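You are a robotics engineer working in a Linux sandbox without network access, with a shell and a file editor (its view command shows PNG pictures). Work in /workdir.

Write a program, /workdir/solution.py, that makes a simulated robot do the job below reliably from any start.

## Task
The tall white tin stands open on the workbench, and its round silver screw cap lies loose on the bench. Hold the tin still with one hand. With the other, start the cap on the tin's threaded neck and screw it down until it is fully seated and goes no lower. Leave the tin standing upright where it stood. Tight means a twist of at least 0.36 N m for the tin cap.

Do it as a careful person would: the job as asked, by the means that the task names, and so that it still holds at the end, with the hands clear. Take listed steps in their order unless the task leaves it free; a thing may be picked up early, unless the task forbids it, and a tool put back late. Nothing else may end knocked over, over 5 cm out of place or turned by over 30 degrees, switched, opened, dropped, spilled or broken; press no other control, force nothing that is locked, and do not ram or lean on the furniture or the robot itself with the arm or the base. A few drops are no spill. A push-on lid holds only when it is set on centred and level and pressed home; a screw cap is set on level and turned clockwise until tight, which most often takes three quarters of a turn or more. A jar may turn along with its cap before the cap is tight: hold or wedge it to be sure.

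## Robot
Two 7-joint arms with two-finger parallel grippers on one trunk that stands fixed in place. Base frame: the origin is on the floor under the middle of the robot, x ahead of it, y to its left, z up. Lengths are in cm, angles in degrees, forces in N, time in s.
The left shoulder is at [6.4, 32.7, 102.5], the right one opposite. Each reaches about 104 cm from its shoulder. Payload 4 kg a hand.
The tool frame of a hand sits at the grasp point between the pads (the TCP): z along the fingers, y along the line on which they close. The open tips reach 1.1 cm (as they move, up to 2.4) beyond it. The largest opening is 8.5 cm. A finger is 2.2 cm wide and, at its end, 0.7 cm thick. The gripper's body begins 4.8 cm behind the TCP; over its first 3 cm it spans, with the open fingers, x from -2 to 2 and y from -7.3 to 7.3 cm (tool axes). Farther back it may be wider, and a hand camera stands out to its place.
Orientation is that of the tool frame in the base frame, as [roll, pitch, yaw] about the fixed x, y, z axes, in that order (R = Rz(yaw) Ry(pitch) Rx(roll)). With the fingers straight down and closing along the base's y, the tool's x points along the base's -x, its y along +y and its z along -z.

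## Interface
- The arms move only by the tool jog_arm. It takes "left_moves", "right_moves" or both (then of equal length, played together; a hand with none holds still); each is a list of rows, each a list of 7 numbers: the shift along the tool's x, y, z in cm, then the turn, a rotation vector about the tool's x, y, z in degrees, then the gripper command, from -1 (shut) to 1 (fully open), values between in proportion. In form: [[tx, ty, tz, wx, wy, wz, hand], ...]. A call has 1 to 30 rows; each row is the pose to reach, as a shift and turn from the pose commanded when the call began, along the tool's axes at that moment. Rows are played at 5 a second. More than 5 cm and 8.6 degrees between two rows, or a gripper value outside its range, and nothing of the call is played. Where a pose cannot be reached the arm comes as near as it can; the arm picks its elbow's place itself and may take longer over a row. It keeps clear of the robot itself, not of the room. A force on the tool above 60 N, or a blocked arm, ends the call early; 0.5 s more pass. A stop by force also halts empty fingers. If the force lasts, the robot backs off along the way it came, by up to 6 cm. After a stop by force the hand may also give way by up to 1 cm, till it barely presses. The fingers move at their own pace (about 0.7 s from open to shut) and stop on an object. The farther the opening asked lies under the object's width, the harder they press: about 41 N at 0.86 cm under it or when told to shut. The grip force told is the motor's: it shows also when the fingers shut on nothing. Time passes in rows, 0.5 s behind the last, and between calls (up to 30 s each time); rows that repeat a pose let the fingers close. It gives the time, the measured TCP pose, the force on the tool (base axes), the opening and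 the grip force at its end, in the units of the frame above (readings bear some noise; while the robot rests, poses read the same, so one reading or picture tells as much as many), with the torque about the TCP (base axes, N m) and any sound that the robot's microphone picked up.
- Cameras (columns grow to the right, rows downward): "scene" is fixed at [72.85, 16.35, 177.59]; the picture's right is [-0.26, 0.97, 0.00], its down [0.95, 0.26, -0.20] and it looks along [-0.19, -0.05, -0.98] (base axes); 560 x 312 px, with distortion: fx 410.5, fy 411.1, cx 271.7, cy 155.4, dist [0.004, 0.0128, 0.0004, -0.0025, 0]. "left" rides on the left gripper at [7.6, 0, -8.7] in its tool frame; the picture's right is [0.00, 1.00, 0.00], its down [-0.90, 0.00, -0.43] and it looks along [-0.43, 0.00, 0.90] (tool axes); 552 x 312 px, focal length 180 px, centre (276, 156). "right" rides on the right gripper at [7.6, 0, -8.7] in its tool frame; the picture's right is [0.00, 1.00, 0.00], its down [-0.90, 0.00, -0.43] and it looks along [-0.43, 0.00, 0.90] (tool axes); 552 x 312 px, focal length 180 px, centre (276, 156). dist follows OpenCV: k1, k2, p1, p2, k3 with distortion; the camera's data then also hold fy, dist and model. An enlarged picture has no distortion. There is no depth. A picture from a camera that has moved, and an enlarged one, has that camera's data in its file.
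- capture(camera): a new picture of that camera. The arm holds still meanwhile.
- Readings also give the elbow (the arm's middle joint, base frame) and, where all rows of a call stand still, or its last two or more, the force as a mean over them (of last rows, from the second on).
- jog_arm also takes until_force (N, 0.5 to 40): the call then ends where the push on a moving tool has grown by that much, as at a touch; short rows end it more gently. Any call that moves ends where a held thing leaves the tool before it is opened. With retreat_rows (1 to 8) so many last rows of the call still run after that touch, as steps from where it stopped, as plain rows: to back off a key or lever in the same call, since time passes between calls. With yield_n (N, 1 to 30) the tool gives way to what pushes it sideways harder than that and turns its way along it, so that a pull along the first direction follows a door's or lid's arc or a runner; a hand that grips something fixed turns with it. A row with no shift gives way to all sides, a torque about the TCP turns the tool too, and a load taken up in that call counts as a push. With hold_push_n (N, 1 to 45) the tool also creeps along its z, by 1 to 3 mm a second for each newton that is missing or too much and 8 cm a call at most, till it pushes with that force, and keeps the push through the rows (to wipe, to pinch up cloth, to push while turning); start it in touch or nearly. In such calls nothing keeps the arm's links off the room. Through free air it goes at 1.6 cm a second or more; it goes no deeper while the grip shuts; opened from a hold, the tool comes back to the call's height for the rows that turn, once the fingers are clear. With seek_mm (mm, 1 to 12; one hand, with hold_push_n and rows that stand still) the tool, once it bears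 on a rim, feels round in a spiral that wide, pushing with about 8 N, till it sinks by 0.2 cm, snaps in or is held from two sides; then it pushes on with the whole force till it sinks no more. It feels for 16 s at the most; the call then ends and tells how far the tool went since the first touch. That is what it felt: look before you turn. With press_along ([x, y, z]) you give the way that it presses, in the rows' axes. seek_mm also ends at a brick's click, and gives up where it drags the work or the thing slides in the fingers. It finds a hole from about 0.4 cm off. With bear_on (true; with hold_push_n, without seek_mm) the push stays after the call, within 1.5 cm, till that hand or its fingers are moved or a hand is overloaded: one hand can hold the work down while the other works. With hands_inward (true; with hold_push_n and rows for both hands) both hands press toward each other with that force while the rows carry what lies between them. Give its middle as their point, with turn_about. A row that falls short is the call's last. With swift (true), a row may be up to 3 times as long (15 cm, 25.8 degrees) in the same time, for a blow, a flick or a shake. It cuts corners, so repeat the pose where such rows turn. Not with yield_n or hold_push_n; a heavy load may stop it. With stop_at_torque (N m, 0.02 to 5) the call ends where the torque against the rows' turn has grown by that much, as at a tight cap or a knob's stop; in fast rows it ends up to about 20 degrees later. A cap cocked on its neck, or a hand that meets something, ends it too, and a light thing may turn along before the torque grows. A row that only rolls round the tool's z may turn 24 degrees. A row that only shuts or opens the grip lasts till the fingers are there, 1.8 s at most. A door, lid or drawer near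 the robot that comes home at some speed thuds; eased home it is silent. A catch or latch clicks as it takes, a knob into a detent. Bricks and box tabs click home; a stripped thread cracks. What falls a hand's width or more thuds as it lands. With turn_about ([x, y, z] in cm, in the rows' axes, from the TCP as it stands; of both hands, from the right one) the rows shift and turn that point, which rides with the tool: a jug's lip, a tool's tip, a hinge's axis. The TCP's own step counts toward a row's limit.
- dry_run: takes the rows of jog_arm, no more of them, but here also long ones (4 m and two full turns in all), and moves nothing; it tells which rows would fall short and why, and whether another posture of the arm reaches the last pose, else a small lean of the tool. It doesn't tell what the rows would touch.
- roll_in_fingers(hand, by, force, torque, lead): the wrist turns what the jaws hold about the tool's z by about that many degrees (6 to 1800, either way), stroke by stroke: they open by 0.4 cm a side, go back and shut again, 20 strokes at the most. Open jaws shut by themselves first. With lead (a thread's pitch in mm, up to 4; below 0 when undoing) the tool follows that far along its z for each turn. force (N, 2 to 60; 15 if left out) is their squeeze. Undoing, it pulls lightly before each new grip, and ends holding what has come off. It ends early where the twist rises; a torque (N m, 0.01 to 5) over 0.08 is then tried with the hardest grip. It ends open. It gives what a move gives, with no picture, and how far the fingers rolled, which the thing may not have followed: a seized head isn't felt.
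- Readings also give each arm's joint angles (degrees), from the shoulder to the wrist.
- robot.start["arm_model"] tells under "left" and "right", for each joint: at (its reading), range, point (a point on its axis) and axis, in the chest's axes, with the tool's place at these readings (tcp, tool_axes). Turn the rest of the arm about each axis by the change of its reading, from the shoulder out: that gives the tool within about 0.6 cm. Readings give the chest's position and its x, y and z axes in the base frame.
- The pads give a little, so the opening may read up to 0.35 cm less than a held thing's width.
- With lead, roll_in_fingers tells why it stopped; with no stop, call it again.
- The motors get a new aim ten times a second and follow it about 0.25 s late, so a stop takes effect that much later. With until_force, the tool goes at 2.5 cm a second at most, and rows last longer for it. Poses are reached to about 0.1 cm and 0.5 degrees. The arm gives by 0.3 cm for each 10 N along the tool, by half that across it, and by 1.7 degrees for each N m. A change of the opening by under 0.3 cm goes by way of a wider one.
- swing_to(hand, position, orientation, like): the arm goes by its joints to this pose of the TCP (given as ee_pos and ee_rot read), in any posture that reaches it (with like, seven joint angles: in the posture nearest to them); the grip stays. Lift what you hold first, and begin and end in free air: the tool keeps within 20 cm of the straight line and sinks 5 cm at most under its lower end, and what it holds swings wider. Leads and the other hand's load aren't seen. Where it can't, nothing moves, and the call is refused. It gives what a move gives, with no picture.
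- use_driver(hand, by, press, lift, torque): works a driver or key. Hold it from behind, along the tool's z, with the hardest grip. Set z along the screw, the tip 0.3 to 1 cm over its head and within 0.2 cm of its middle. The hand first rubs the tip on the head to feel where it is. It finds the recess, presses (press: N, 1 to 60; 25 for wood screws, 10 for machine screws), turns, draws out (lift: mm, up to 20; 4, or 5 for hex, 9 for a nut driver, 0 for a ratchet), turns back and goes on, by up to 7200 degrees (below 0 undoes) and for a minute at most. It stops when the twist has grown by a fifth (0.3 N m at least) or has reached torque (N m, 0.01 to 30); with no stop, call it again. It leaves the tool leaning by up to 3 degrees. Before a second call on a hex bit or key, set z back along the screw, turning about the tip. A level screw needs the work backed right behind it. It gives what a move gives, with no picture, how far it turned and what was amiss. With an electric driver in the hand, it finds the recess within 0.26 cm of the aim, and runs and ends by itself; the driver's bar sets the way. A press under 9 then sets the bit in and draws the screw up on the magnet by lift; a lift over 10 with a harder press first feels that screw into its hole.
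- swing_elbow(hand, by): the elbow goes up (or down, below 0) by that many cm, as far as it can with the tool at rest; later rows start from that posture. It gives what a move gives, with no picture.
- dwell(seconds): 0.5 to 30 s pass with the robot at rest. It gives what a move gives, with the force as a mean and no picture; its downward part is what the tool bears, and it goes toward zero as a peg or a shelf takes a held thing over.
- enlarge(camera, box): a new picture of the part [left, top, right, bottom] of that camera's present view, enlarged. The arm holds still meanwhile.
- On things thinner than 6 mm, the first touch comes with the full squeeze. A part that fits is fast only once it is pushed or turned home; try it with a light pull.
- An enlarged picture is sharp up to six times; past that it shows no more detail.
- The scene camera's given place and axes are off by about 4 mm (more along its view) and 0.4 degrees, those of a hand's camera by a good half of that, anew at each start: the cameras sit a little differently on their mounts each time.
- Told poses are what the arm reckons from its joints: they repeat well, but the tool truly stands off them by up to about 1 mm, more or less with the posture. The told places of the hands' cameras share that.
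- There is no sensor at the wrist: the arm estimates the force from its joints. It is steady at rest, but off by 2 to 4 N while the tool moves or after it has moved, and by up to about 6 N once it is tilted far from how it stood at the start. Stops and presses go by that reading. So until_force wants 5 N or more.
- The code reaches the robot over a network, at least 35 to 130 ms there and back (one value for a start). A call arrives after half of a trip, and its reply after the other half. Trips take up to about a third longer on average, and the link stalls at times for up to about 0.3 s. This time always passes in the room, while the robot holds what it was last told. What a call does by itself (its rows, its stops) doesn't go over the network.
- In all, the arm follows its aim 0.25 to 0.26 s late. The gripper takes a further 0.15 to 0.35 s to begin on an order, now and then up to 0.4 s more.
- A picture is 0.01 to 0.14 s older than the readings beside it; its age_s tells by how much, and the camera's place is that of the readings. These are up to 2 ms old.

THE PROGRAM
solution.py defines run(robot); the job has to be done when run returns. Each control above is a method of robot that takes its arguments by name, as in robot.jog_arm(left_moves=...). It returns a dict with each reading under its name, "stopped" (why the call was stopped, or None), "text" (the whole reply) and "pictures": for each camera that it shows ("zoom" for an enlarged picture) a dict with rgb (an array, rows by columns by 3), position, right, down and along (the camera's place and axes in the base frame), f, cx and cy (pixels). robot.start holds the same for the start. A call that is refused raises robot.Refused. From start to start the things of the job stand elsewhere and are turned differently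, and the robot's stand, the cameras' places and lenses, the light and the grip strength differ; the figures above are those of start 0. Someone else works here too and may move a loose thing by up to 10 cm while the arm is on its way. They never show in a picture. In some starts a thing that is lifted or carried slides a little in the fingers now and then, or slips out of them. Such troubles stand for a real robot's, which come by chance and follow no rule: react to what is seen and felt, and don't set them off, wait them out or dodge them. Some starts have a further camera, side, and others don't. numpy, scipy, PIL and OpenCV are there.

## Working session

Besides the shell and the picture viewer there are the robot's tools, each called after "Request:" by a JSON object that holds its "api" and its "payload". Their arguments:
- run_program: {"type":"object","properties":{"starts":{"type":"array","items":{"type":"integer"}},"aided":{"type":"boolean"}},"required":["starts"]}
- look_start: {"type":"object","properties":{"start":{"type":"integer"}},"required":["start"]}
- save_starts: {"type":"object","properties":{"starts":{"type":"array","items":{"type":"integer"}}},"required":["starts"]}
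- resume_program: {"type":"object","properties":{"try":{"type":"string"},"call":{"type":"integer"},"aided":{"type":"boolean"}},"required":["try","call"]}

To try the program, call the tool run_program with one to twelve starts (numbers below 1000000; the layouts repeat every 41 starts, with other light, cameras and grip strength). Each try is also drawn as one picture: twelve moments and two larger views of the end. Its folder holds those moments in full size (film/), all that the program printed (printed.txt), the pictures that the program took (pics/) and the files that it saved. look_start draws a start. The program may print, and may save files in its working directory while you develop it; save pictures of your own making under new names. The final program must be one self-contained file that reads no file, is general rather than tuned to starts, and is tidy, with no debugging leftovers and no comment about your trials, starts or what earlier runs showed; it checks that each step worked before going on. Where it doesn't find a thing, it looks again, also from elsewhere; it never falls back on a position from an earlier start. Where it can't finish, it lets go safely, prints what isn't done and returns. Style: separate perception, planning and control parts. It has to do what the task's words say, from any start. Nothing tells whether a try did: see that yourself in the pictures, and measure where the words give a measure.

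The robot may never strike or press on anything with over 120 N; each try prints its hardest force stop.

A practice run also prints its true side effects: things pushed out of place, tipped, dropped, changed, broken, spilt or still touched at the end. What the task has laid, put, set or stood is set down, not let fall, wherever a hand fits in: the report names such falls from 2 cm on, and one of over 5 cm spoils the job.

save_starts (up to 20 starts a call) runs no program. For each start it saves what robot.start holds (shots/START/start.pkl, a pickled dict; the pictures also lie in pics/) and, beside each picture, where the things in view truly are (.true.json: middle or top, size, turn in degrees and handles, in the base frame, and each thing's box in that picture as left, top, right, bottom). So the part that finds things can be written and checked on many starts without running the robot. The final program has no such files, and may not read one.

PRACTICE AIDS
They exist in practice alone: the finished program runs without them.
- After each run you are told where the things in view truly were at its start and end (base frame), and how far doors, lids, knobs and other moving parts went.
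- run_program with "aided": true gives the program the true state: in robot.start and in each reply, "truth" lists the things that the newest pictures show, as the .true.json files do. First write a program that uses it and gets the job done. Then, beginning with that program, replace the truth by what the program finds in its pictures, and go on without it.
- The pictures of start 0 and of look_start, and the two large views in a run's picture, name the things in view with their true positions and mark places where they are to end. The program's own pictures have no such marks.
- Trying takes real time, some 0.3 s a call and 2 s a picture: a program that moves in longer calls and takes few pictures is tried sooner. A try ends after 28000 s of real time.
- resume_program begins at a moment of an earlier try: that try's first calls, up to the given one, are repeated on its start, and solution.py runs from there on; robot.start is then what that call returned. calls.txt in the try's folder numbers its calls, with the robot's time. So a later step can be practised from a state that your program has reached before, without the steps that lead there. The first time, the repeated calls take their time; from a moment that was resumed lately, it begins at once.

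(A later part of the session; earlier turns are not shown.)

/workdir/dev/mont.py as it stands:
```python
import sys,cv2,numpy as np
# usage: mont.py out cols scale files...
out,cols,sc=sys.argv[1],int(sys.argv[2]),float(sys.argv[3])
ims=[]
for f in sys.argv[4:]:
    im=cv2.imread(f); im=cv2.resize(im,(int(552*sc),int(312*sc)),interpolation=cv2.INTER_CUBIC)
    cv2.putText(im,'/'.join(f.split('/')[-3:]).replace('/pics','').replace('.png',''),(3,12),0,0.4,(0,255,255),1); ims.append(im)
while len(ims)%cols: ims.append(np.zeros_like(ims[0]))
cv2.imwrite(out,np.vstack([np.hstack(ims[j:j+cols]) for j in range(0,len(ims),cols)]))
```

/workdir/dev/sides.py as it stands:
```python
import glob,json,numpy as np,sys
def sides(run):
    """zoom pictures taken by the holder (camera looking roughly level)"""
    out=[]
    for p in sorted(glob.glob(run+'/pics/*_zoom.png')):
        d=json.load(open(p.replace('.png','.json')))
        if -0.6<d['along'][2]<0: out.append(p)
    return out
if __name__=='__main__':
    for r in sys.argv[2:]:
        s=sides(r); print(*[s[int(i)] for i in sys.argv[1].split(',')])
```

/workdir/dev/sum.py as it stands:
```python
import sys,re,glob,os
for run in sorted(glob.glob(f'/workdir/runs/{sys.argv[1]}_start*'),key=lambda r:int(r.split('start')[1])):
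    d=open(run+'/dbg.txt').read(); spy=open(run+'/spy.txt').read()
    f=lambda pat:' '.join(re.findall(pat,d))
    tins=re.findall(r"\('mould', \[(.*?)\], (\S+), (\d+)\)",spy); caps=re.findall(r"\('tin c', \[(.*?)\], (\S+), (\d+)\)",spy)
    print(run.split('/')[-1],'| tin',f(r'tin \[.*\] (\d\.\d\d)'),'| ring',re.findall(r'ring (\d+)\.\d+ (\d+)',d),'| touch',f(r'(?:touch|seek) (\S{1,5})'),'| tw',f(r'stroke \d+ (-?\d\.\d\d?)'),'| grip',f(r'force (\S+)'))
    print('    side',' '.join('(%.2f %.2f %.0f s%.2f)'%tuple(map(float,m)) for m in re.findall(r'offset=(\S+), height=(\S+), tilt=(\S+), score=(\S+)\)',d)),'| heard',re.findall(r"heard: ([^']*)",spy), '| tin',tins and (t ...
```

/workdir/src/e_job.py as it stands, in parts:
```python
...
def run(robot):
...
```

Request:
{"api": "run_program", "payload": {"starts": [13,14,15,16,17,18,19,20,21,22,23,24], "aided": true}}

```text
start 13: the program ran to its end; ended at 222 s after 113 calls; force stops 0; side effects: none; picture: runs/016_start13/film.png
truly, at the start (base frame, cm): mould release tin middle [71.1, -1.0, 86.1], turned -45.0 degrees
truly, at the end (base frame, cm): mould release tin middle [71.2, -1.0, 86.1], turned -52.0 degrees; tin cap middle [71.2, -1.0, 93.8], turned 61.0 degrees; good bin middle [70.7, 43.9, 81.0], turned -43.0 degrees; reject bin middle [61.5, 53.1, 81.0], turned -45.0 degrees; raw component middle [97.6, 32.2, 78.7], turned -38.0 degrees; ink pad middle [89.4, 46.3, 78.8], turned -45.0 degrees; batch card middle [100.4, -3.5, 78.0], turned -42.0 degrees
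truly, parts that move: first near bristle tips slides from 0 (shut) to 28 (open) mm: -0 at the start, -0 to -0 on the way, -0 at the end; second near bristle tips slides from 0 (shut) to 28 (open) mm: -0 at the start, -0 to -0 on the way, -0 at the end; first near bristle tuft turns from 0 (shut) to 50 (open) degrees: 0 at the start, 0 to 0 on the way, 0 at the end; second near bristle tuft turns from 0 (shut) to 50 (open) degrees: -0 at the start, -0 to -0 on the way, -0 at the end; first left bristle tips slides from 0 (shut) to 28 (open) mm: -0 at the start, -0 to -0 on the way, -0 at the end
The cap is seated and tight, and the tin stands where it stood.

start 14: the program ran to its end; ended at 314 s after 343 calls; force stops 0; side effects: release tin/cap on the floor; picture: runs/016_start14/film.png
truly, at the start (base frame, cm): mould release tin middle [71.1, -1.0, 86.1], turned -45.0 degrees
truly, at the end (base frame, cm): mould release tin middle [71.1, -1.0, 86.1], turned -46.0 degrees; good bin middle [70.7, 43.9, 81.0], turned -43.0 degrees; reject bin middle [61.5, 53.1, 81.0], turned -45.0 degrees; raw component middle [97.6, 32.2, 78.7], turned -38.0 degrees; batch card middle [100.4, -3.5, 78.0], turned -42.0 degrees; ink pad middle [89.4, 46.3, 78.8], turned -45.0 degrees; raw component middle [101.3, 28.5, 78.7], turned -44.0 degrees
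Setback: stopped in row 22 (right hand): the held thing left the tool; the commanded pose is now the measured one.
Setback: the cap is not found on the bench.
Setback: the cap is not found on the bench.
Setback: the cap is not found on the bench.
Setback: the cap is not found on the bench.
Setback: the cap is not found on the bench.
Setback: the cap is not found on the bench.
Setback: the cap is not found on the bench.
Setback: the cap is not found on the bench.
Setback: the cap is not found on the bench.
Not done: the cap is not screwed down tight.

start 15: the program ran to its end; ended at 257 s after 140 calls; force stops 0; side effects: none; picture: runs/016_start15/film.png
truly, at the start (base frame, cm): mould release tin middle [44.5, -41.0, 86.1], turned -90.0 degrees; tin cap middle [44.0, -57.0, 78.7], turned -90.0 degrees; batch card middle [63.5, -63.5, 78.0], turned -87.0 degrees
truly, at the end (base frame, cm): mould release tin middle [44.5, -41.0, 86.1], turned -88.0 degrees; tin cap middle [44.5, -41.0, 93.8], turned 41.0 degrees; good bin middle [76.0, -9.0, 81.0], turned -88.0 degrees; reject bin middle [76.0, 4.0, 81.0], turned -90.0 degrees
truly, parts that move: first near bristle tips slides from 0 (shut) to 28 (open) mm: -0 at the start, -0 to -0 on the way, -0 at the end; second near bristle tips slides from 0 (shut) to 28 (open) mm: -0 at the start, -0 to -0 on the way, -0 at the end; first near bristle tuft turns from 0 (shut) to 50 (open) degrees: 0 at the start, 0 to 0 on the way, 0 at the end; second near bristle tuft turns from 0 (shut) to 50 (open) degrees: -0 at the start, -0 to -0 on the way, -0 at the end
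Setback: the cap is not seen over the neck.
The cap is seated and tight, and the tin stands where it stood.

start 16: the program ran to its end; ended at 201 s after 111 calls; force stops 0; side effects: none; picture: runs/016_start16/film.png
truly, at the start (base frame, cm): mould release tin middle [64.0, 6.0, 86.1], turned -45.0 degrees; good bin middle [63.6, 50.9, 81.0], turned -43.0 degrees; reject bin middle [54.4, 60.1, 81.0], turned -45.0 degrees
truly, at the end (base frame, cm): mould release tin middle [63.9, 6.1, 86.1], turned -49.0 degrees; tin cap middle [63.9, 6.1, 93.8], turned 60.0 degrees; good bin middle [63.6, 50.9, 81.0], turned -43.0 degrees; reject bin middle [54.4, 60.1, 81.0], turned -45.0 degrees; raw component middle [90.6, 39.3, 78.7], turned -38.0 degrees; batch card middle [93.3, 3.6, 78.0], turned -42.0 degrees; ink pad middle [82.3, 53.4, 78.8], turned -45.0 degrees
truly, parts that move: second near bristle tuft turns from 0 (shut) to 50 (open) degrees: -0 at the start, -0 to -0 on the way, -0 at the end
The cap is seated and tight, and the tin stands where it stood.

start 17: the program ran to its end; ended at 228 s after 113 calls; force stops 0; side effects: none; picture: runs/016_start17/film.png
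truly, at the start (base frame, cm): mould release tin middle [71.1, 6.0, 86.1], turned -45.0 degrees
truly, at the end (base frame, cm): mould release tin middle [71.1, 6.0, 86.1], turned -47.0 degrees; tin cap middle [71.1, 6.0, 93.8], turned 67.0 degrees; good bin middle [70.7, 50.9, 81.0], turned -43.0 degrees; reject bin middle [61.5, 60.1, 81.0], turned -45.0 degrees; raw component middle [97.6, 39.3, 78.7], turned -38.0 degrees
truly, parts that move: first near bristle tips slides from 0 (shut) to 28 (open) mm: -0 at the start, -0 to -0 on the way, -0 at the end; second near bristle tips slides from 0 (shut) to 28 (open) mm: -0 at the start, -0 to -0 on the way, -0 at the end; first near bristle tuft turns from 0 (shut) to 50 (open) degrees: 0 at the start, 0 to 0 on the way, 0 at the end; second near bristle tuft turns from 0 (shut) to 50 (open) degrees: -0 at the start, -0 to -0 on the way, -0 at the end
The cap is seated and tight, and the tin stands where it stood.

start 18: the program ran to its end; ended at 207 s after 109 calls; force stops 0; side effects: none; picture: runs/016_start18/film.png
truly, at the start (base frame, cm): mould release tin middle [71.1, -8.1, 86.1], turned -45.0 degrees
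truly, at the end (base frame, cm): mould release tin middle [70.9, -7.9, 86.1], turned -58.0 degrees; tin cap middle [70.9, -7.9, 93.8], turned 58.0 degrees; good bin middle [70.7, 36.8, 81.0], turned -43.0 degrees; reject bin middle [61.5, 46.0, 81.0], turned -45.0 degrees; raw component middle [97.6, 25.1, 78.7], turned -38.0 degrees; ink pad middle [89.4, 39.3, 78.8], turned -45.0 degrees; batch card middle [100.4, -10.6, 78.0], turned -42.0 degrees; raw component middle [101.3, 21.5, 78.7], turned -44.0 degrees
The cap is seated and tight, and the tin stands where it stood.

start 19: the program ran to its end; ended at 222 s after 114 calls; force stops 0; side effects: none; picture: runs/016_start19/film.png
truly, at the start (base frame, cm): mould release tin middle [67.5, 2.5, 86.1], turned -45.0 degrees
truly, at the end (base frame, cm): mould release tin middle [67.4, 2.6, 86.1], turned -50.0 degrees; tin cap middle [67.4, 2.6, 93.8], turned 61.0 degrees; good bin middle [67.2, 47.4, 81.0], turned -43.0 degrees; reject bin middle [58.0, 56.6, 81.0], turned -45.0 degrees; raw component middle [94.1, 35.7, 78.7], turned -38.0 degrees; batch card middle [96.9, 0.0, 78.0], turned -42.0 degrees; ink pad middle [85.9, 49.8, 78.8], turned -45.0 degrees; raw component middle [97.8, 32.0, 78.7], turned -44.0 degrees
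truly, parts that move: first near bristle tips slides from 0 (shut) to 28 (open) mm: -0 at the start, -0 to -0 on the way, -0 at the end; second near bristle tips slides from 0 (shut) to 28 (open) mm: -0 at the start, -0 to -0 on the way, -0 at the end; first near bristle tuft turns from 0 (shut) to 50 (open) degrees: 0 at the start, 0 to 0 on the way, 0 at the end; second near bristle tuft turns from 0 (shut) to 50 (open) degrees: -0 at the start, -0 to -0 on the way, -0 at the end
The cap is seated and tight, and the tin stands where it stood.

start 20: the program ran to its end; ended at 252 s after 141 calls; force stops 0; side effects: none; picture: runs/016_start20/film.png
truly, at the start (base frame, cm): mould release tin middle [71.1, 13.1, 86.1], turned -45.0 degrees
truly, at the end (base frame, cm): mould release tin middle [71.0, 12.9, 86.1], turned -44.0 degrees; tin cap middle [71.0, 12.9, 93.8], turned 71.0 degrees; good bin middle [70.7, 58.0, 81.0], turned -43.0 degrees; reject bin middle [61.5, 67.2, 81.0], turned -45.0 degrees; batch card middle [100.4, 10.6, 78.0], turned -42.0 degrees
truly, parts that move: first near bristle tips slides from 0 (shut) to 28 (open) mm: -0 at the start, -0 to -0 on the way, -0 at the end; second near bristle tips slides from 0 (shut) to 28 (open) mm: -0 at the start, -0 to -0 on the way, -0 at the end; first near bristle tuft turns from 0 (shut) to 50 (open) degrees: 0 at the start, 0 to 0 on the way, 0 at the end; second near bristle tuft turns from 0 (shut) to 50 (open) degrees: -0 at the start, -0 to -0 on the way, -0 at the end; first left bristle tips slides from 0 (shut) to 28 (open) mm: -0 at the start, -0 to -0 on the way, -0 at the end; first left bristle tuft turns from 0 (shut) to 50 (open) degrees: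 0 at the start, 0 to 0 on the way, 0 at the end
Setback: swing_to was refused: it found no way there; nothing moved.
The cap is seated and tight, and the tin stands where it stood.

start 21: the program ran to its end; ended at 203 s after 109 calls; force stops 0; side effects: none; picture: runs/016_start21/film.png
truly, at the start (base frame, cm): mould release tin middle [71.1, 13.1, 86.1], turned -45.0 degrees
truly, at the end (base frame, cm): mould release tin middle [71.1, 13.0, 86.1], turned -42.0 degrees; tin cap middle [71.1, 13.0, 93.8], turned 65.0 degrees; good bin middle [70.7, 58.0, 81.0], turned -43.0 degrees; reject bin middle [61.5, 67.2, 81.0], turned -45.0 degrees
truly, parts that move: first near bristle tips slides from 0 (shut) to 28 (open) mm: -0 at the start, -0 to -0 on the way, -0 at the end; second near bristle tips slides from 0 (shut) to 28 (open) mm: -0 at the start, -0 to -0 on the way, -0 at the end; first near bristle tuft turns from 0 (shut) to 50 (open) degrees: 0 at the start, 0 to 0 on the way, 0 at the end; second near bristle tuft turns from 0 (shut) to 50 (open) degrees: -0 at the start, -0 to -0 on the way, -0 at the end; first left bristle tuft turns from 0 (shut) to 50 (open) degrees: 0 at the start, 0 to 0 on the way, 0 at the end
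The cap is seated and tight, and the tin stands where it stood.

start 22: the program ran to its end; ended at 234 s after 125 calls; force stops 0; side effects: none; picture: runs/016_start22/film.png
truly, at the start (base frame, cm): mould release tin middle [67.5, 16.6, 86.1], turned -45.0 degrees
truly, at the end (base frame, cm): mould release tin middle [67.6, 16.5, 86.1], turned -41.0 degrees; tin cap middle [67.6, 16.5, 93.8], turned 67.0 degrees; good bin middle [67.2, 61.5, 81.0], turned -43.0 degrees; reject bin middle [58.0, 70.7, 81.0], turned -45.0 degrees
truly, parts that move: first near bristle tips slides from 0 (shut) to 28 (open) mm: -0 at the start, -0 to -0 on the way, -0 at the end; second near bristle tips slides from 0 (shut) to 28 (open) mm: -0 at the start, -0 to -0 on the way, -0 at the end; first near bristle tuft turns from 0 (shut) to 50 (open) degrees: 0 at the start, 0 to 0 on the way, 0 at the end; second near bristle tuft turns from 0 (shut) to 50 (open) degrees: -0 at the start, -0 to -0 on the way, -0 at the end; first left bristle tuft turns from 0 (shut) to 50 (open) degrees: 0 at the start, 0 to 0 on the way, 0 at the end
The cap is seated and tight, and the tin stands where it stood.

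start 23: the program ran to its end; ended at 210 s after 112 calls; force stops 0; side effects: none; picture: runs/016_start23/film.png
truly, at the start (base frame, cm): mould release tin middle [74.6, -4.6, 86.1], turned -45.0 degrees
truly, at the end (base frame, cm): mould release tin middle [74.5, -4.6, 86.1], turned -54.0 degrees; tin cap middle [74.5, -4.6, 93.8], turned 62.0 degrees; good bin middle [74.2, 40.3, 81.0], turned -43.0 degrees; reject bin middle [65.0, 49.5, 81.0], turned -45.0 degrees; raw component middle [101.2, 28.7, 78.7], turned -38.0 degrees; ink pad middle [92.9, 42.8, 78.8], turned -45.0 degrees; batch card middle [103.9, -7.0, 78.0], turned -42.0 degrees; raw component middle [104.9, 25.0, 78.7], turned -44.0 degrees
truly, parts that move: first near bristle tips slides from 0 (shut) to 28 (open) mm: -0 at the start, -0 to -0 on the way, -0 at the end; second near bristle tips slides from 0 (shut) to 28 (open) mm: -0 at the start, -0 to -0 on the way, -0 at the end; first near bristle tuft turns from 0 (shut) to 50 (open) degrees: 0 at the start, 0 to 0 on the way, 0 at the end; second near bristle tuft turns from 0 (shut) to 50 (open) degrees: -0 at the start, -0 to -0 on the way, -0 at the end
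The cap is seated and tight, and the tin stands where it stood.

start 24: the program ran to its end; ended at 231 s after 134 calls; force stops 0; side effects: none; picture: runs/016_start24/film.png
truly, at the start (base frame, cm): mould release tin middle [74.6, 16.6, 86.1], turned -45.0 degrees
truly, at the end (base frame, cm): mould release tin middle [74.6, 16.7, 86.1], turned -43.0 degrees; tin cap middle [74.6, 16.7, 93.8], turned 72.0 degrees; good bin middle [74.2, 61.5, 81.0], turned -43.0 degrees; reject bin middle [65.0, 70.7, 81.0], turned -45.0 degrees
truly, parts that move: first near bristle tips slides from 0 (shut) to 28 (open) mm: -0 at the start, -0 to -0 on the way, -0 at the end; second near bristle tips slides from 0 (shut) to 28 (open) mm: -0 at the start, -0 to -0 on the way, -0 at the end; first near bristle tuft turns from 0 (shut) to 50 (open) degrees: 0 at the start, 0 to 0 on the way, 0 at the end; second near bristle tuft turns from 0 (shut) to 50 (open) degrees: -0 at the start, -0 to -0 on the way, -0 at the end
The cap is seated and tight, and the tin stands where it stood.
```

```bash
cd /workdir && python3 dev/sum.py 016; grep -n -B4 -A3 "left the tool" runs/016_start14/spy.txt | cut -c1-330
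```

```text
016_start13 | tin 0.89 0.87 0.78 0.64 0.83 | ring [('7', '2')] | touch -0.02 0.711 | tw -0.01 -0.06 0.54 0.50 | grip 26.8
    side (-0.43 -1.27 -1 s0.86) (-0.49 -1.27 -2 s0.82) (-0.11 0.93 0 s2.39) (-0.06 -0.81 0 s2.51) (-0.06 -1.15 -0 s2.25) | heard [] | tin (('71.1, -1.0, 86.1', '-45.0'), ('71.2, -1.0, 86.1', '-52.0'), 1) cap0 [('82.0, -12.7, 78.7', '-45.0', '0')]
016_start14 | tin 0.86 0.86 0.79 0.63 | ring [('8', '5')] | touch  | tw  | grip 27.4
    side (-0.43 -1.25 1 s0.80) (-0.39 -1.25 2 s0.81) (-0.75 -1.25 -5 s0.83) (-0.75 -1.25 -5 s0.82) (-0.79 -1.24 -6 s0.83) (-0.77 -1.24 -6 s0.83) (-0.73 -1.29 -4 s0.83) (-0.71 -1.26 -3 s0.84) (-0.75 -1.25 -5 s0.83) (-0.77 -1.24 -6 s0.82) (-0.81 -1.26 -5 s0.82) | heard ['thud, thud, thud'] | tin (('71.1, -1.0, 86.1', '-45.0'), ('71.1, -1.0, 86.1', '-46.0'), 0) cap0 [('82.0, -12.7, 78.7', '-45.0', '0')]
016_start15 | tin 0.87 0.80 0.77 0.65 0.85 | ring [('10', '7'), ('11', '4')] | touch 0.794 | tw -0.00 -0.06 0.48 0.85 | grip 32.2 30.8
    side (-0.99 -1.05 -12 s1.00) (-1.01 -1.05 -12 s0.99) (0.22 1.20 -5 s1.22) (-0.97 -1.10 -10 s1.01) (0.04 0.88 0 s1.92) (0.06 -0.81 0 s2.26) (0.04 -1.12 -0 s2.15) | heard [] | tin (('44.5, -41.0, 86.1', '-90.0'), ('44.5, -41.0, 86.1', '-88.0'), 0) cap0 [('44.0, -57.0, 78.7', '-90.0', '0')]
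016_start16 | tin 0.84 0.84 0.70 0.68 0.88 | ring [('6', '7')] | touch 0.948 | tw -0.02 0.02 0.53 0.76 | grip 31.7
    side (-0.38 -1.11 -4 s1.00) (-0.45 -1.11 -5 s1.04) (0.09 0.81 -0 s2.39) (0.07 -0.81 1 s2.50) (0.09 -1.15 -0 s2.25) | heard [] | tin (('64.0, 6.0, 86.1', '-45.0'), ('63.9, 6.1, 86.1', '-49.0'), 0) cap0 [('75.0, -5.6, 78.7', '-45.0', '0')]
016_start17 | tin 0.87 0.88 0.77 0.71 0.86 | ring [('4', '1')] | touch 0.057 0.777 | tw -0.07 0.03 0.38 0.36 | grip 24.7
    side (-0.43 -1.09 -3 s0.98) (-0.41 -1.07 -4 s0.88) (-0.17 0.89 0 s2.13) (0.02 -0.79 0 s2.25) (-0.06 -1.16 -2 s2.05) | heard [] | tin (('71.1, 6.0, 86.1', '-45.0'), ('71.1, 6.0, 86.1', '-47.0'), 1) cap0 [('82.0, -5.6, 78.7', '-45.0', '0')]
016_start18 | tin 0.90 0.87 0.77 0.68 0.86 | ring [('5', '1')] | touch 0.202 0.882 | tw 0.05 0.08 0.62 0.51 | grip 42.2
    side (-0.41 -1.11 -4 s0.77) (-0.43 -1.12 -4 s0.73) (0.21 0.90 -2 s2.10) (0.04 -0.82 1 s2.46) (0.04 -1.18 -0 s2.21) | heard [] | tin (('71.1, -8.1, 86.1', '-45.0'), ('70.9, -7.9, 86.1', '-58.0'), 0) cap0 [('82.0, -19.8, 78.7', '-45.0', '0')]
016_start19 | tin 0.87 0.87 0.80 0.69 0.84 | ring [('5', '3')] | touch 0.112 0.772 | tw 0.09 -0.05 0.41 1.02 | grip 38.9
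    side (-0.39 -1.16 -3 s0.90) (-0.41 -1.18 -3 s0.89) (0.06 0.85 0 s2.17) (0.11 -0.84 1 s2.39) (0.11 -1.20 -2 s2.17) | heard [] | tin (('67.5, 2.5, 86.1', '-45.0'), ('67.4, 2.6, 86.1', '-50.0'), 2) cap0 [('78.5, -9.2, 78.7', '-45.0', '0')]
016_start20 | tin 0.89 0.88 0.83 0.67 0.85 | ring [('6', '2')] | touch 0.913 | tw 0.05 0.12 0.05 0.34 0.45 0.53 | grip 28.1
    side (-0.96 -1.09 -12 s1.03) (-0.94 -1.07 -12 s1.03) (0.06 0.80 0 s2.15) (0.02 -0.84 -0 s2.29) (0.00 -1.18 -2 s2.08) | heard [] | tin (('71.1, 13.1, 86.1', '-45.0'), ('71.0, 12.9, 86.1', '-44.0'), 0) cap0 [('82.0, 1.4, 78.7', '-45.0', '0')]
016_start21 | tin 0.89 0.84 0.83 0.68 0.86 | ring [('6', '4')] | touch 0.972 | tw -0.10 0.08 0.44 0.67 | grip 28.6
    side (-1.01 -1.06 -12 s1.07) (-0.53 -1.10 -7 s1.13) (-0.02 0.80 -0 s2.08) (-0.02 -0.85 0 s2.14) (-0.06 -1.16 -0 s2.08) | heard [] | tin (('71.1, 13.1, 86.1', '-45.0'), ('71.1, 13.0, 86.1', '-42.0'), 0) cap0 [('82.0, 1.4, 78.7', '-45.0', '0')]
016_start22 | tin 0.91 0.86 0.74 0.74 0.86 | ring [('4', '4')] | touch 0.065 0.685 | tw -0.09 -0.02 0.33 0.71 0.73 | grip 31.6
    side (-0.41 -1.14 -5 s1.26) (-0.39 -1.11 -5 s1.28) (-0.19 0.80 0 s2.19) (0.13 -0.88 -0 s2.27) (0.13 -1.18 0 s2.19) | heard [] | tin (('67.5, 16.6, 86.1', '-45.0'), ('67.6, 16.5, 86.1', '-41.0'), 1) cap0 [('78.5, 4.9, 78.7', '-45.0', '0')]
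016_start23 | tin 0.86 0.87 0.73 0.67 0.87 | ring [('7', '3')] | touch -0.03 0.859 | tw 0.12 0.05 0.45 0.46 | grip 29.3
    side (-0.84 -1.26 -4 s0.80) (0.24 -1.12 1 s0.66) (-0.19 0.92 0 s2.31) (0.07 -0.81 1 s2.51) (0.06 -1.14 -0 s2.34) | heard [] | tin (('74.6, -4.6, 86.1', '-45.0'), ('74.5, -4.6, 86.1', '-54.0'), 0) cap0 [('85.6, -16.2, 78.7', '-45.0', '0')]
016_start24 | tin 0.88 0.86 0.78 0.74 0.88 | ring [('6', '5')] | touch 0.939 | tw 0.03 0.01 0.04 -0.03 0.56 0.67 | grip 34.9
    side (-0.41 -1.15 -4 s1.12) (-0.38 -1.06 -7 s1.05) (-0.02 0.76 0 s2.15) (-0.04 -0.91 0 s2.20) (-0.04 -1.21 0 s1.91) | heard [] | tin (('74.6, 16.6, 86.1', '-45.0'), ('74.6, 16.7, 86.1', '-43.0'), 0) cap0 [('85.6, 5.0, 78.7', '-45.0', '0')]
40-40 jog_arm {'until_force': 6.0} right 72.7 [81.42, -12.81, 80.18] [180.0, -40.4, 13.9] 5.85 [16.3, 56.9, 1.9, 76.7, -3.4, 6.0, 1.3] [-1.1, 0.5, 0.4] [('mould', [71.1, -1.0, 86.1], -45.0, 0), ('tin c', [82.0, -12.7, 78.7], -45.0, 0)] ["stopped in row 25 (right hand): the force on the tool changed by as much as was asked; the c
41-41 dwell {'seconds': 0.5}  73.8 [81.44, -12.83, 80.18] [180.0, -40.4, 13.9] 5.85 [16.2, 56.9, 1.9, 76.7, -3.4, 5.9, 1.3] [-0.7, 0.8, -0.3] [('mould', [71.1, -1.0, 86.1], -45.0, 0), ('tin c', [82.0, -12.7, 78.7], -45.0, 0)] []
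42-42 jog_arm {} right 75.4 [81.45, -12.83, 80.61] [-179.7, -40.0, 13.7] 5.85 [16.0, 56.5, 1.7, 76.2, -3.4, 7.3, 1.4] [-0.7, 0.6, -1.4] [('mould', [71.1, -1.0, 86.1], -45.0, 0), ('tin c', [82.0, -12.7, 78.7], -45.0, 0)] []
43-43 jog_arm {} right 77.1 [81.44, -12.84, 80.6] [-179.7, -40.0, 13.7] 3.95 [16.0, 56.5, 1.7, 76.2, -3.4, 7.3, 1.4] [-0.2, 1.0, -1.3] [('mould', [71.1, -1.0, 86.1], -45.0, 0), ('tin c', [82.0, -12.7, 78.8], -45.0, 0)] []
44:44 jog_arm {} right 82.1 [75.89, -7.35, 99.86] [-179.9, -39.9, 26.0] 0.0 [14.4, 38.0, -6.3, 74.9, -2.9, 27.6, 10.1] [-0.2, -0.3, -0.3] [('mould', [71.1, -1.0, 86.1], -45.0, 0)] ['heard: thud, thud, thud', 'stopped in row 22 (right hand): the held thing left the tool; the commanded pose is now the measured one']
45-45 dwell {'seconds': 0.5}  83.1 [75.99, -7.45, 99.89] [179.9, -39.9, 25.9] 0.0 [14.5, 38.1, -6.1, 74.7, -2.8, 27.8, 10.0] [-0.2, -0.6, -0.2] [('mould', [71.1, -1.0, 86.1], -45.0, 0)] []
46-46 jog_arm {} right 85.1 [75.98, -7.45, 99.89] [179.9, -39.9, 25.9] 5.85 [14.5, 38.1, -6.1, 74.7, -2.8, 27.8, 10.0] [0.3, -0.9, -0.5] [('mould', [71.1, -1.0, 86.1], -45.0, 0)] []
47-47 jog_arm {} right 87.3 [75.9, -7.48, 111.53] [179.9, -39.9, 25.9] 5.85 [15.2, 33.9, -5.3, 60.3, -2.4, 46.3, 8.4] [-1.1, 0.3, -0.5] [('mould', [71.1, -1.0, 86.1], -45.0, 0)] []
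```

View /workdir/runs/016_start14/film.png

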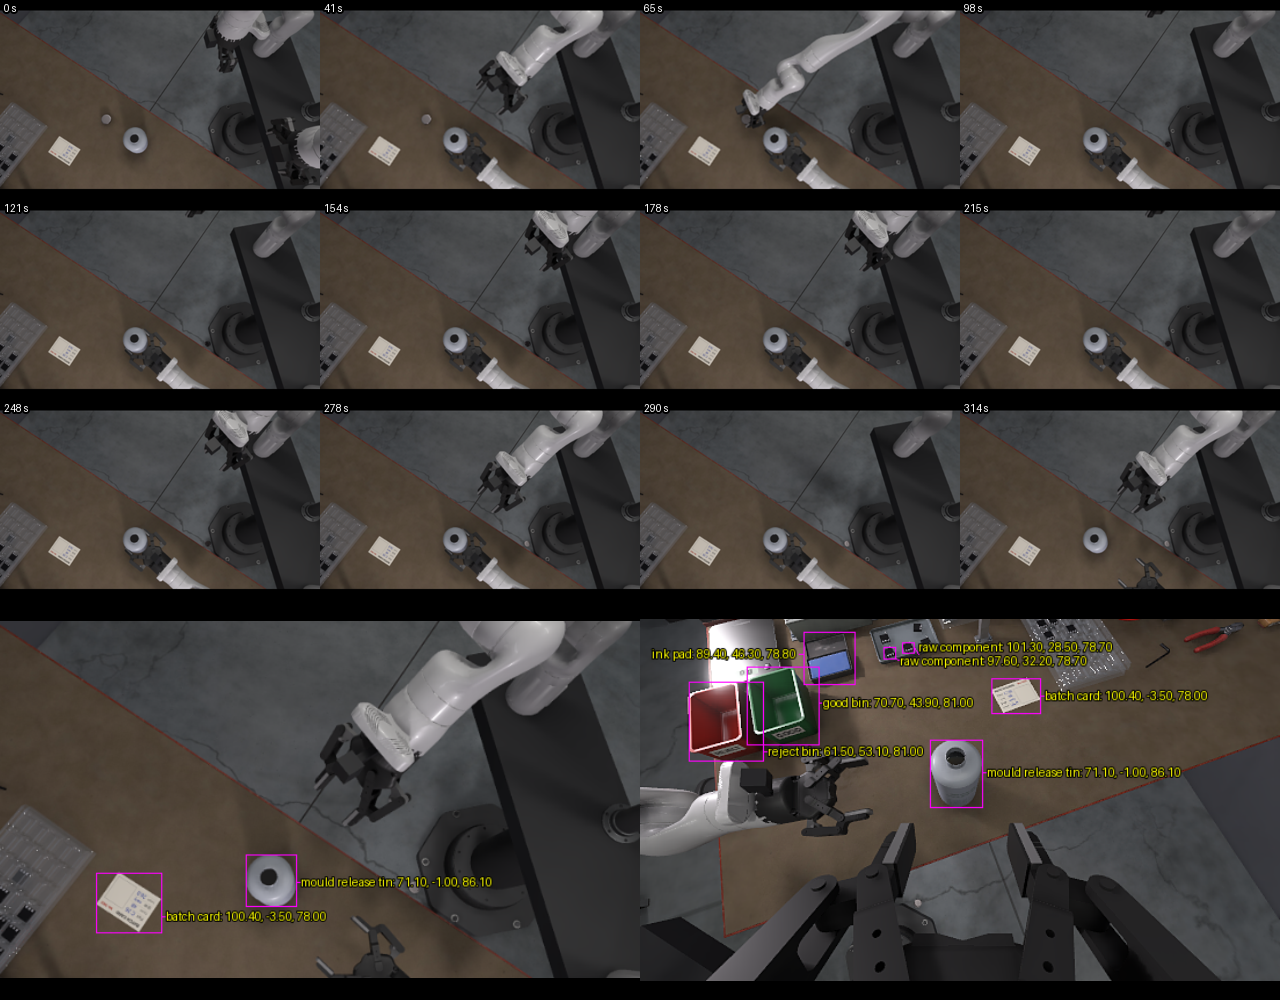

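```bash
cd /workdir && sed -n 36,62p runs/016_start15/spy.txt | grep -v dwell | cut -c1-260; echo; sed -n 1,12p runs/016_start20/spy.txt | cut -c1-230; grep -n -i "refus" runs/016_start20/calls.txt; sed -n 14,36p runs/016_start20/spy.txt | cut -c1-200; python3 - <<'EOF'
import sys; sys.path.insert(0,'dev')
from sides import sides
import subprocess
P=sides('runs/016_start15'); print(P)
subprocess.run(['python3','dev/mont.py','/tmp/m.png','3','0.8']+P[1:7])
EOF
```

```text
37 jog_arm {} right 67.0 [43.99, -57.01, 80.67] [-180.0, -24.9, -33.1] 5.84 [-34.4, 31.3, -3.0, 130.0, -18.1, -6.4, 17.5] [-0.9, -0.6, 0.2] [('mould', [44.5, -41.0, 86.1], -89.0, 0), ('tin c', [44.0, -57.0, 78.7], -90.0, 0)] []
38 jog_arm {} right 68.9 [43.99, -57.0, 80.66] [-180.0, -24.9, -33.2] 3.97 [-34.4, 31.3, -3.0, 130.0, -18.1, -6.4, 17.5] [0.4, -0.9, -0.2] [('mould', [44.5, -41.0, 86.1], -89.0, 0), ('tin c', [44.0, -57.0, 78.8], -90.0, 0)] []
39 jog_arm {} right 74.8 [44.49, -40.86, 99.83] [179.9, -25.1, 2.1] 3.97 [-8.9, -0.2, 9.5, 122.3, -14.7, 35.1, 30.8] [-1.7, -0.2, 1.0] [('mould', [44.5, -41.0, 86.1], -89.0, 0), ('tin c', [44.2, -40.9, 98.3], -49.0, 6)] []
40 jog_arm {} right 76.6 [44.52, -40.91, 97.66] [179.9, -25.1, 2.1] 3.97 [-9.1, 1.9, 9.6, 125.0, -17.6, 30.7, 34.1] [-0.7, 0.5, 1.9] [('mould', [44.5, -41.0, 86.1], -89.0, 0), ('tin c', [44.2, -40.9, 96.1], -49.0, 6)] []
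41 enlarge {'camera': 'left', 'box': [159, 17, 398, 152]}        [('mould', [44.5, -41.0, 86.1], -89.0, 0), ('tin c', [44.2, -40.9, 96.1], -49.0, 6)] ['2.31 times; it has an f, cx and cy of its own']
42 jog_arm {} right 80.7 [43.67, -57.14, 99.89] [179.6, -25.3, -32.8] 3.97 [-15.1, 6.2, 19.3, 115.6, -3.9, 33.2, 3.7] [0.8, -0.9, 1.1] [('mould', [44.5, -41.0, 86.1], -89.0, 0), ('tin c', [43.4, -57.0, 98.4], -84.0, 6)] []
43 jog_arm {} right 83.8 [43.95, -56.98, 85.24] [-180.0, -25.0, -32.9] 3.97 [-29.7, 23.7, 3.3, 128.1, -18.4, 3.5, 17.6] [-0.5, -0.8, 0.1] [('mould', [44.5, -41.0, 86.1], -89.0, 0), ('tin c', [43.7, -56.8, 83.7], -84.0, 6)] []
44 jog_arm {'until_force': 6.0} right 90.3 [43.99, -57.02, 80.73] [180.0, -24.9, -33.0] 3.97 [-34.7, 31.2, -3.2, 130.0, -17.7, -6.4, 17.4] [-1.6, -2.0, 0.8] [('mould', [44.5, -41.0, 86.1], -89.0, 0), ('tin c', [43.7, -56.9, 79.2], -84.0, 6)] []
45 jog_arm {'until_force': 6.0} right 91.9 [43.98, -57.01, 80.53] [180.0, -25.0, -32.9] 3.97 [-34.9, 31.5, -3.4, 130.1, -17.6, -6.8, 17.3] [0.7, -1.5, 1.3] [('mould', [44.5, -41.0, 86.1], -89.0, 0), ('tin c', [43.7, -56.9, 79.0], -84.0, 6)] ["stopped in row 5 
47 jog_arm {} right 94.8 [43.98, -57.01, 80.53] [180.0, -25.0, -32.9] 5.84 [-34.9, 31.5, -3.4, 130.1, -17.6, -6.8, 17.3] [-0.1, -0.7, 0.6] [('mould', [44.5, -41.0, 86.1], -89.0, 0), ('tin c', [43.8, -56.9, 78.7], -84.0, 0)] []
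48 jog_arm {} right 96.2 [43.98, -57.01, 80.53] [180.0, -25.0, -32.9] 5.84 [-34.9, 31.5, -3.4, 130.1, -17.6, -6.8, 17.3] [0.0, -1.5, 0.5] [('mould', [44.5, -41.0, 86.1], -89.0, 0), ('tin c', [43.8, -56.9, 78.7], -84.0, 0)] []
50 jog_arm {} right 99.2 [43.97, -56.94, 84.36] [180.0, -25.0, -32.9] 5.84 [-30.8, 25.0, 1.8, 128.6, -18.2, 1.5, 17.3] [-1.9, -1.7, 0.0] [('mould', [44.5, -41.0, 86.1], -89.0, 0), ('tin c', [43.8, -56.9, 78.7], -84.0, 0)] []
51 jog_arm {} right 101.7 [43.72, -57.18, 99.86] [180.0, -25.0, -32.9] 5.84 [-15.7, 6.5, 19.1, 115.2, -4.7, 33.8, 4.5] [-0.9, -2.4, 0.2] [('mould', [44.5, -41.0, 86.1], -89.0, 0), ('tin c', [43.8, -56.9, 78.7], -84.0, 0)] []
52 jog_arm {} right 103.9 [43.69, -57.11, 112.05] [180.0, -24.9, -32.9] 5.84 [-14.0, 0.3, 18.9, 97.8, -0.1, 56.9, 0.0] [-0.4, 0.0, 2.2] [('mould', [44.5, -41.0, 86.1], -89.0, 0), ('tin c', [43.8, -56.9, 78.7], -84.0, 0)] []
53 swing_to {'hand': 'right'} right 105.8 [30.71, -37.99, 112.11] [-179.9, -25.1, -11.8] 5.84 [-12.4, -27.3, -0.2, 116.8, -0.4, 65.5, 0.5] [-1.1, -2.1, 0.0] [('mould', [44.5, -41.0, 86.1], -89.0, 0), ('tin c', [43.8, -56.9, 78.7], -84.0, 0)] []
55 enlarge {'camera': 'left', 'box': [159, 17, 398, 152]}        [('mould', [44.5, -41.0, 86.1], -89.0, 0), ('tin c', [43.8, -56.9, 78.7], -84.0, 0)] ['2.31 times; it has an f, cx and cy of its own']
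56 capture {'camera': 'scene'}        [('mould', [44.5, -41.0, 86.1], -89.0, 0), ('tin c', [43.8, -56.9, 78.7], -84.0, 0)] ['taken']
57 enlarge {'camera': 'scene', 'box': [105, 205, 198, 257]}        [('mould', [44.5, -41.0, 86.1], -89.0, 0), ('tin c', [43.8, -56.9, 78.7], -84.0, 0)] ['6.00 times; it has an f, cx and cy of its own']
58 jog_arm {} right 108.8 [30.79, -38.04, 112.12] [-179.8, -25.0, -11.8] 5.84 [-12.4, -27.2, -0.1, 116.7, -0.4, 65.5, 0.6] [-0.8, -1.6, 0.8] [('mould', [44.5, -41.0, 86.1], -89.0, 0), ('tin c', [43.8, -56.9, 78.7], -84.0, 0)] []
59 swing_to {'hand': 'right'} right 109.5 [30.79, -38.04, 112.12] [-179.8, -25.0, -11.8] 5.84 [-12.4, -27.2, -0.1, 116.7, -0.4, 65.5, 0.6] [-1.3, -1.1, -0.1] [('mould', [44.5, -41.0, 86.1], -89.0, 0), ('tin c', [43.8, -56.9, 78.7], -84.0, 0)] []
61 jog_arm {} right 113.9 [43.74, -56.93, 99.9] [179.6, -25.0, -32.0] 5.84 [-19.5, 6.2, 14.3, 115.3, -3.0, 33.7, 3.3] [0.6, 0.2, -1.5] [('mould', [44.5, -41.0, 86.1], -89.0, 0), ('tin c', [43.8, -56.9, 78.7], -84.0, 0)] []
62 jog_arm {} right 116.3 [43.76, -56.97, 85.18] [179.6, -25.0, -32.0] 5.84 [-30.5, 23.6, 2.4, 128.5, -14.1, 3.0, 14.3] [-1.7, -1.3, -0.3] [('mould', [44.5, -41.0, 86.1], -89.0, 0), ('tin c', [43.8, -56.9, 78.7], -84.0, 0)] []

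1 capture {'camera': 'scene'}        [('mould', [71.1, 13.1, 86.1], -45.0, 0)] ['taken']
2 enlarge {'camera': 'scene', 'box': [232, 211, 325, 263]}        [('mould', [71.1, 13.1, 86.1], -45.0, 0)] ['6.00 times; it has an f, cx and cy of its own']
3 capture {'camera': 'scene'}        [('mould', [71.1, 13.1, 86.1], -45.0, 0)] ['taken']
4 enlarge {'camera': 'scene', 'box': [196, 246, 289, 298]}        [('mould', [71.1, 13.1, 86.1], -45.0, 0)] ['6.01 times; it has an f, cx and cy of its own']
5 capture {'camera': 'scene'}        [('mould', [71.1, 13.1, 86.1], -45.0, 0)] ['taken']
6 enlarge {'camera': 'scene', 'box': [232, 210, 325, 262]}        [('mould', [71.1, 13.1, 86.1], -45.0, 0)] ['6.00 times; it has an f, cx and cy of its own']
7 capture {'camera': 'scene'}        [('mould', [71.1, 13.1, 86.1], -45.0, 0)] ['taken']
8 enlarge {'camera': 'scene', 'box': [196, 246, 290, 298]}        [('mould', [71.1, 13.1, 86.1], -45.0, 0)] ['5.97 times; it has an f, cx and cy of its own']
9 swing_to {'hand': 'left'} left 15.8 [59.59, 24.69, 110.75] [-96.1, -89.8, -125.3] 8.52 [-29.0, 28.9, -9.3, 127.4, 65.9, -75.4, -19.5] [2.9, -4.7, 0.2] [('mould', [71.1, 13.1, 86.1], -45.0, 0)] []
10 dwell {'seconds': 0.5}  17.0 [35.21, -13.19, 116.56] [180.0, 0.0, 179.9] 8.52 [28.9, 5.7, -5.8, 78.6, 0.6, 95.8, 145.3] [0.2, 1.7, 0.9] [('mould', [71.1, 13.1, 86.1], -45.0, 0)] []
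11 jog_arm {} left 20.0 [59.53, 24.58, 89.09] [16.3, -89.9, 122.4] 8.52 [-26.6, 66.0, -6.0, 124.7, 65.0, -89.6, 11.8] [1.8, -4.8, 1.0] [('mould', [71.1, 13.1, 86.1], -45.0, 0), ('tin c', [82.0, 1.4, 78.7], -45.0, 0)] []
12 capture {'camera': 'left'}        [('mould', [71.1, 13.1, 86.1], -45.0, 0), ('tin c', [82.0, 1.4, 78.7], -45.0, 0)] ['taken']
14 capture {'camera': 'left'}        [('mould', [71.1, 13.1, 86.1], -45.0, 0), ('tin c', [82.0, 1.4, 78.7], -45.0, 0)] ['taken']
15 jog_arm {} left 25.4 [68.12, 15.53, 88.02] [16.3, -89.9, 122.3] 8.52 [-14.4, 67.9, -13.4, 112.4, 50.1, -80.5, 7.6] [1.0, -5.0, -0.6] [('mould', [71.1, 13.1, 86.1], -45.0, 0), ('tin c', [82.0, 1.4, 
16 capture {'camera': 'left'}        [('mould', [71.1, 13.1, 86.1], -45.0, 0), ('tin c', [82.0, 1.4, 78.7], -45.0, 0)] ['taken']
17 jog_arm {} left 27.4 [68.12, 15.54, 88.01] [18.2, -89.9, 120.4] 8.52 [-14.4, 67.9, -13.4, 112.4, 50.1, -80.5, 7.6] [0.4, -4.4, 0.2] [('mould', [71.1, 13.1, 86.1], -45.0, 0), ('tin c', [82.0, 1.4, 7
18 jog_arm {'until_force': 10.0} left 32.0 [70.68, 13.23, 87.98] [22.1, -89.9, 116.5] 8.52 [-11.7, 68.4, -14.9, 107.8, 47.3, -77.0, 6.0] [2.0, -4.0, -0.4] [('mould', [71.1, 13.1, 86.1], -45.0, 0), ('t
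19 jog_arm {} left 34.0 [70.7, 13.26, 88.0] [-57.0, -90.0, -164.9] 8.13 [-11.9, 68.1, -14.7, 107.6, 48.1, -76.5, 5.3] [1.0, -5.6, 0.5] [('mould', [71.0, 12.9, 86.1], -46.0, 0), ('tin c', [82.0, 1.4, 7
20 capture {'camera': 'left'}        [('mould', [71.0, 12.9, 86.1], -46.0, 0), ('tin c', [82.0, 1.4, 78.7], -45.0, 0)] ['taken']
21 enlarge {'camera': 'left', 'box': [162, 19, 395, 150]}        [('mould', [71.0, 12.9, 86.1], -46.0, 0), ('tin c', [82.0, 1.4, 78.7], -45.0, 0)] ['2.37 times; it has an f, cx and cy of its own']
22 swing_to {'hand': 'right'} right 43.1 [60.3, 5.03, 110.78] [179.8, -40.1, 35.3] 8.52 [34.5, 21.9, -0.4, 81.1, 0.1, 36.9, 0.3] [-1.6, 0.7, 0.4] [('mould', [71.0, 12.9, 86.1], -46.0, 0), ('tin c', [8
23 dwell {'seconds': 0.5}  44.2 [60.3, 5.02, 110.79] [179.8, -40.1, 35.3] 8.52 [34.5, 21.9, -0.4, 81.1, 0.1, 36.8, 0.3] [-1.4, 0.4, -0.6] [('mould', [71.0, 12.9, 86.1], -46.0, 0), ('tin c', [82.0, 1.4
24 jog_arm {} right 48.5 [70.65, 12.65, 100.25] [-179.9, -40.0, 74.7] 5.8 [14.6, 56.5, -30.4, 42.1, -4.8, 57.0, 50.3] [-3.0, 1.7, -0.2] [('mould', [71.0, 12.9, 86.1], -46.0, 0), ('tin c', [82.0, 1.4, 
25 capture {'camera': 'right'}        [('mould', [71.0, 12.9, 86.1], -46.0, 0), ('tin c', [82.0, 1.4, 78.7], -45.0, 0)] ['taken']
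26 enlarge {'camera': 'right', 'box': [218, 165, 333, 230]}        [('mould', [71.0, 12.9, 86.1], -46.0, 0), ('tin c', [82.0, 1.4, 78.7], -45.0, 0)] ['4.80 times; it has an f, cx and cy of its own']
27 jog_arm {} right 53.4 [70.12, 13.39, 100.3] [-179.9, -39.8, -5.1] 5.85 [56.6, 55.4, 30.0, 42.1, 5.7, 58.7, -51.4] [0.7, 0.4, -1.4] [('mould', [71.0, 12.9, 86.1], -46.0, 0), ('tin c', [82.0, 1.4, 78
28 capture {'camera': 'right'}        [('mould', [71.0, 12.9, 86.1], -46.0, 0), ('tin c', [82.0, 1.4, 78.7], -45.0, 0)] ['taken']
29 enlarge {'camera': 'right', 'box': [219, 165, 333, 229]}        [('mould', [71.0, 12.9, 86.1], -46.0, 0), ('tin c', [82.0, 1.4, 78.7], -45.0, 0)] ['4.84 times; it has an f, cx and cy of its own']
30 jog_arm {} right 56.6 [70.28, 12.92, 100.32] [-179.8, -40.0, 34.4] 5.85 [35.8, 43.5, 0.2, 63.1, 0.9, 33.3, -1.8] [-1.4, 1.2, -1.2] [('mould', [71.0, 12.9, 86.1], -45.0, 0), ('tin c', [82.0, 1.4, 78
31 capture {'camera': 'right'}        [('mould', [71.0, 12.9, 86.1], -45.0, 0), ('tin c', [82.0, 1.4, 78.7], -45.0, 0)] ['taken']
32 enlarge {'camera': 'right', 'box': [218, 165, 333, 230]}        [('mould', [71.0, 12.9, 86.1], -45.0, 0), ('tin c', [82.0, 1.4, 78.7], -45.0, 0)] ['4.80 times; it has an f, cx and cy of its own']
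33 enlarge {'camera': 'left', 'box': [162, 19, 395, 150]}        [('mould', [71.0, 12.9, 86.1], -45.0, 0), ('tin c', [82.0, 1.4, 78.7], -45.0, 0)] ['2.37 times; it has an f, cx and cy of its own']
34 jog_arm {} right 60.0 [83.02, 1.34, 100.26] [-179.8, -39.7, 23.9] 5.85 [24.2, 52.5, 0.9, 44.9, -1.3, 42.9, 0.7] [-0.3, -1.4, -0.7] [('mould', [71.0, 12.9, 86.1], -45.0, 0), ('tin c', [82.0, 1.4, 78
35 jog_arm {} right 62.4 [82.94, 1.34, 85.51] [-179.8, -39.7, 23.9] 5.85 [24.1, 60.0, 0.4, 56.8, -1.3, 23.6, 1.0] [-1.8, 0.2, -0.2] [('mould', [71.0, 12.9, 86.1], -45.0, 0), ('tin c', [82.0, 1.4, 78.7
36 dwell {'seconds': 0.5}  63.5 [82.94, 1.34, 85.53] [-179.8, -39.7, 23.9] 5.85 [24.1, 60.0, 0.4, 56.7, -1.3, 23.6, 1.0] [-1.6, 0.0, -1.0] [('mould', [71.0, 12.9, 86.1], -45.0, 0), ('tin c', [82.0, 1.
['runs/016_start15/pics/020_zoom.png', 'runs/016_start15/pics/035_zoom.png', 'runs/016_start15/pics/050_zoom.png', 'runs/016_start15/pics/068_zoom.png', 'runs/016_start15/pics/088_zoom.png', 'runs/016_start15/pics/095_zoom.png', 'runs/016_start15/pics/156_zoom.png']
```

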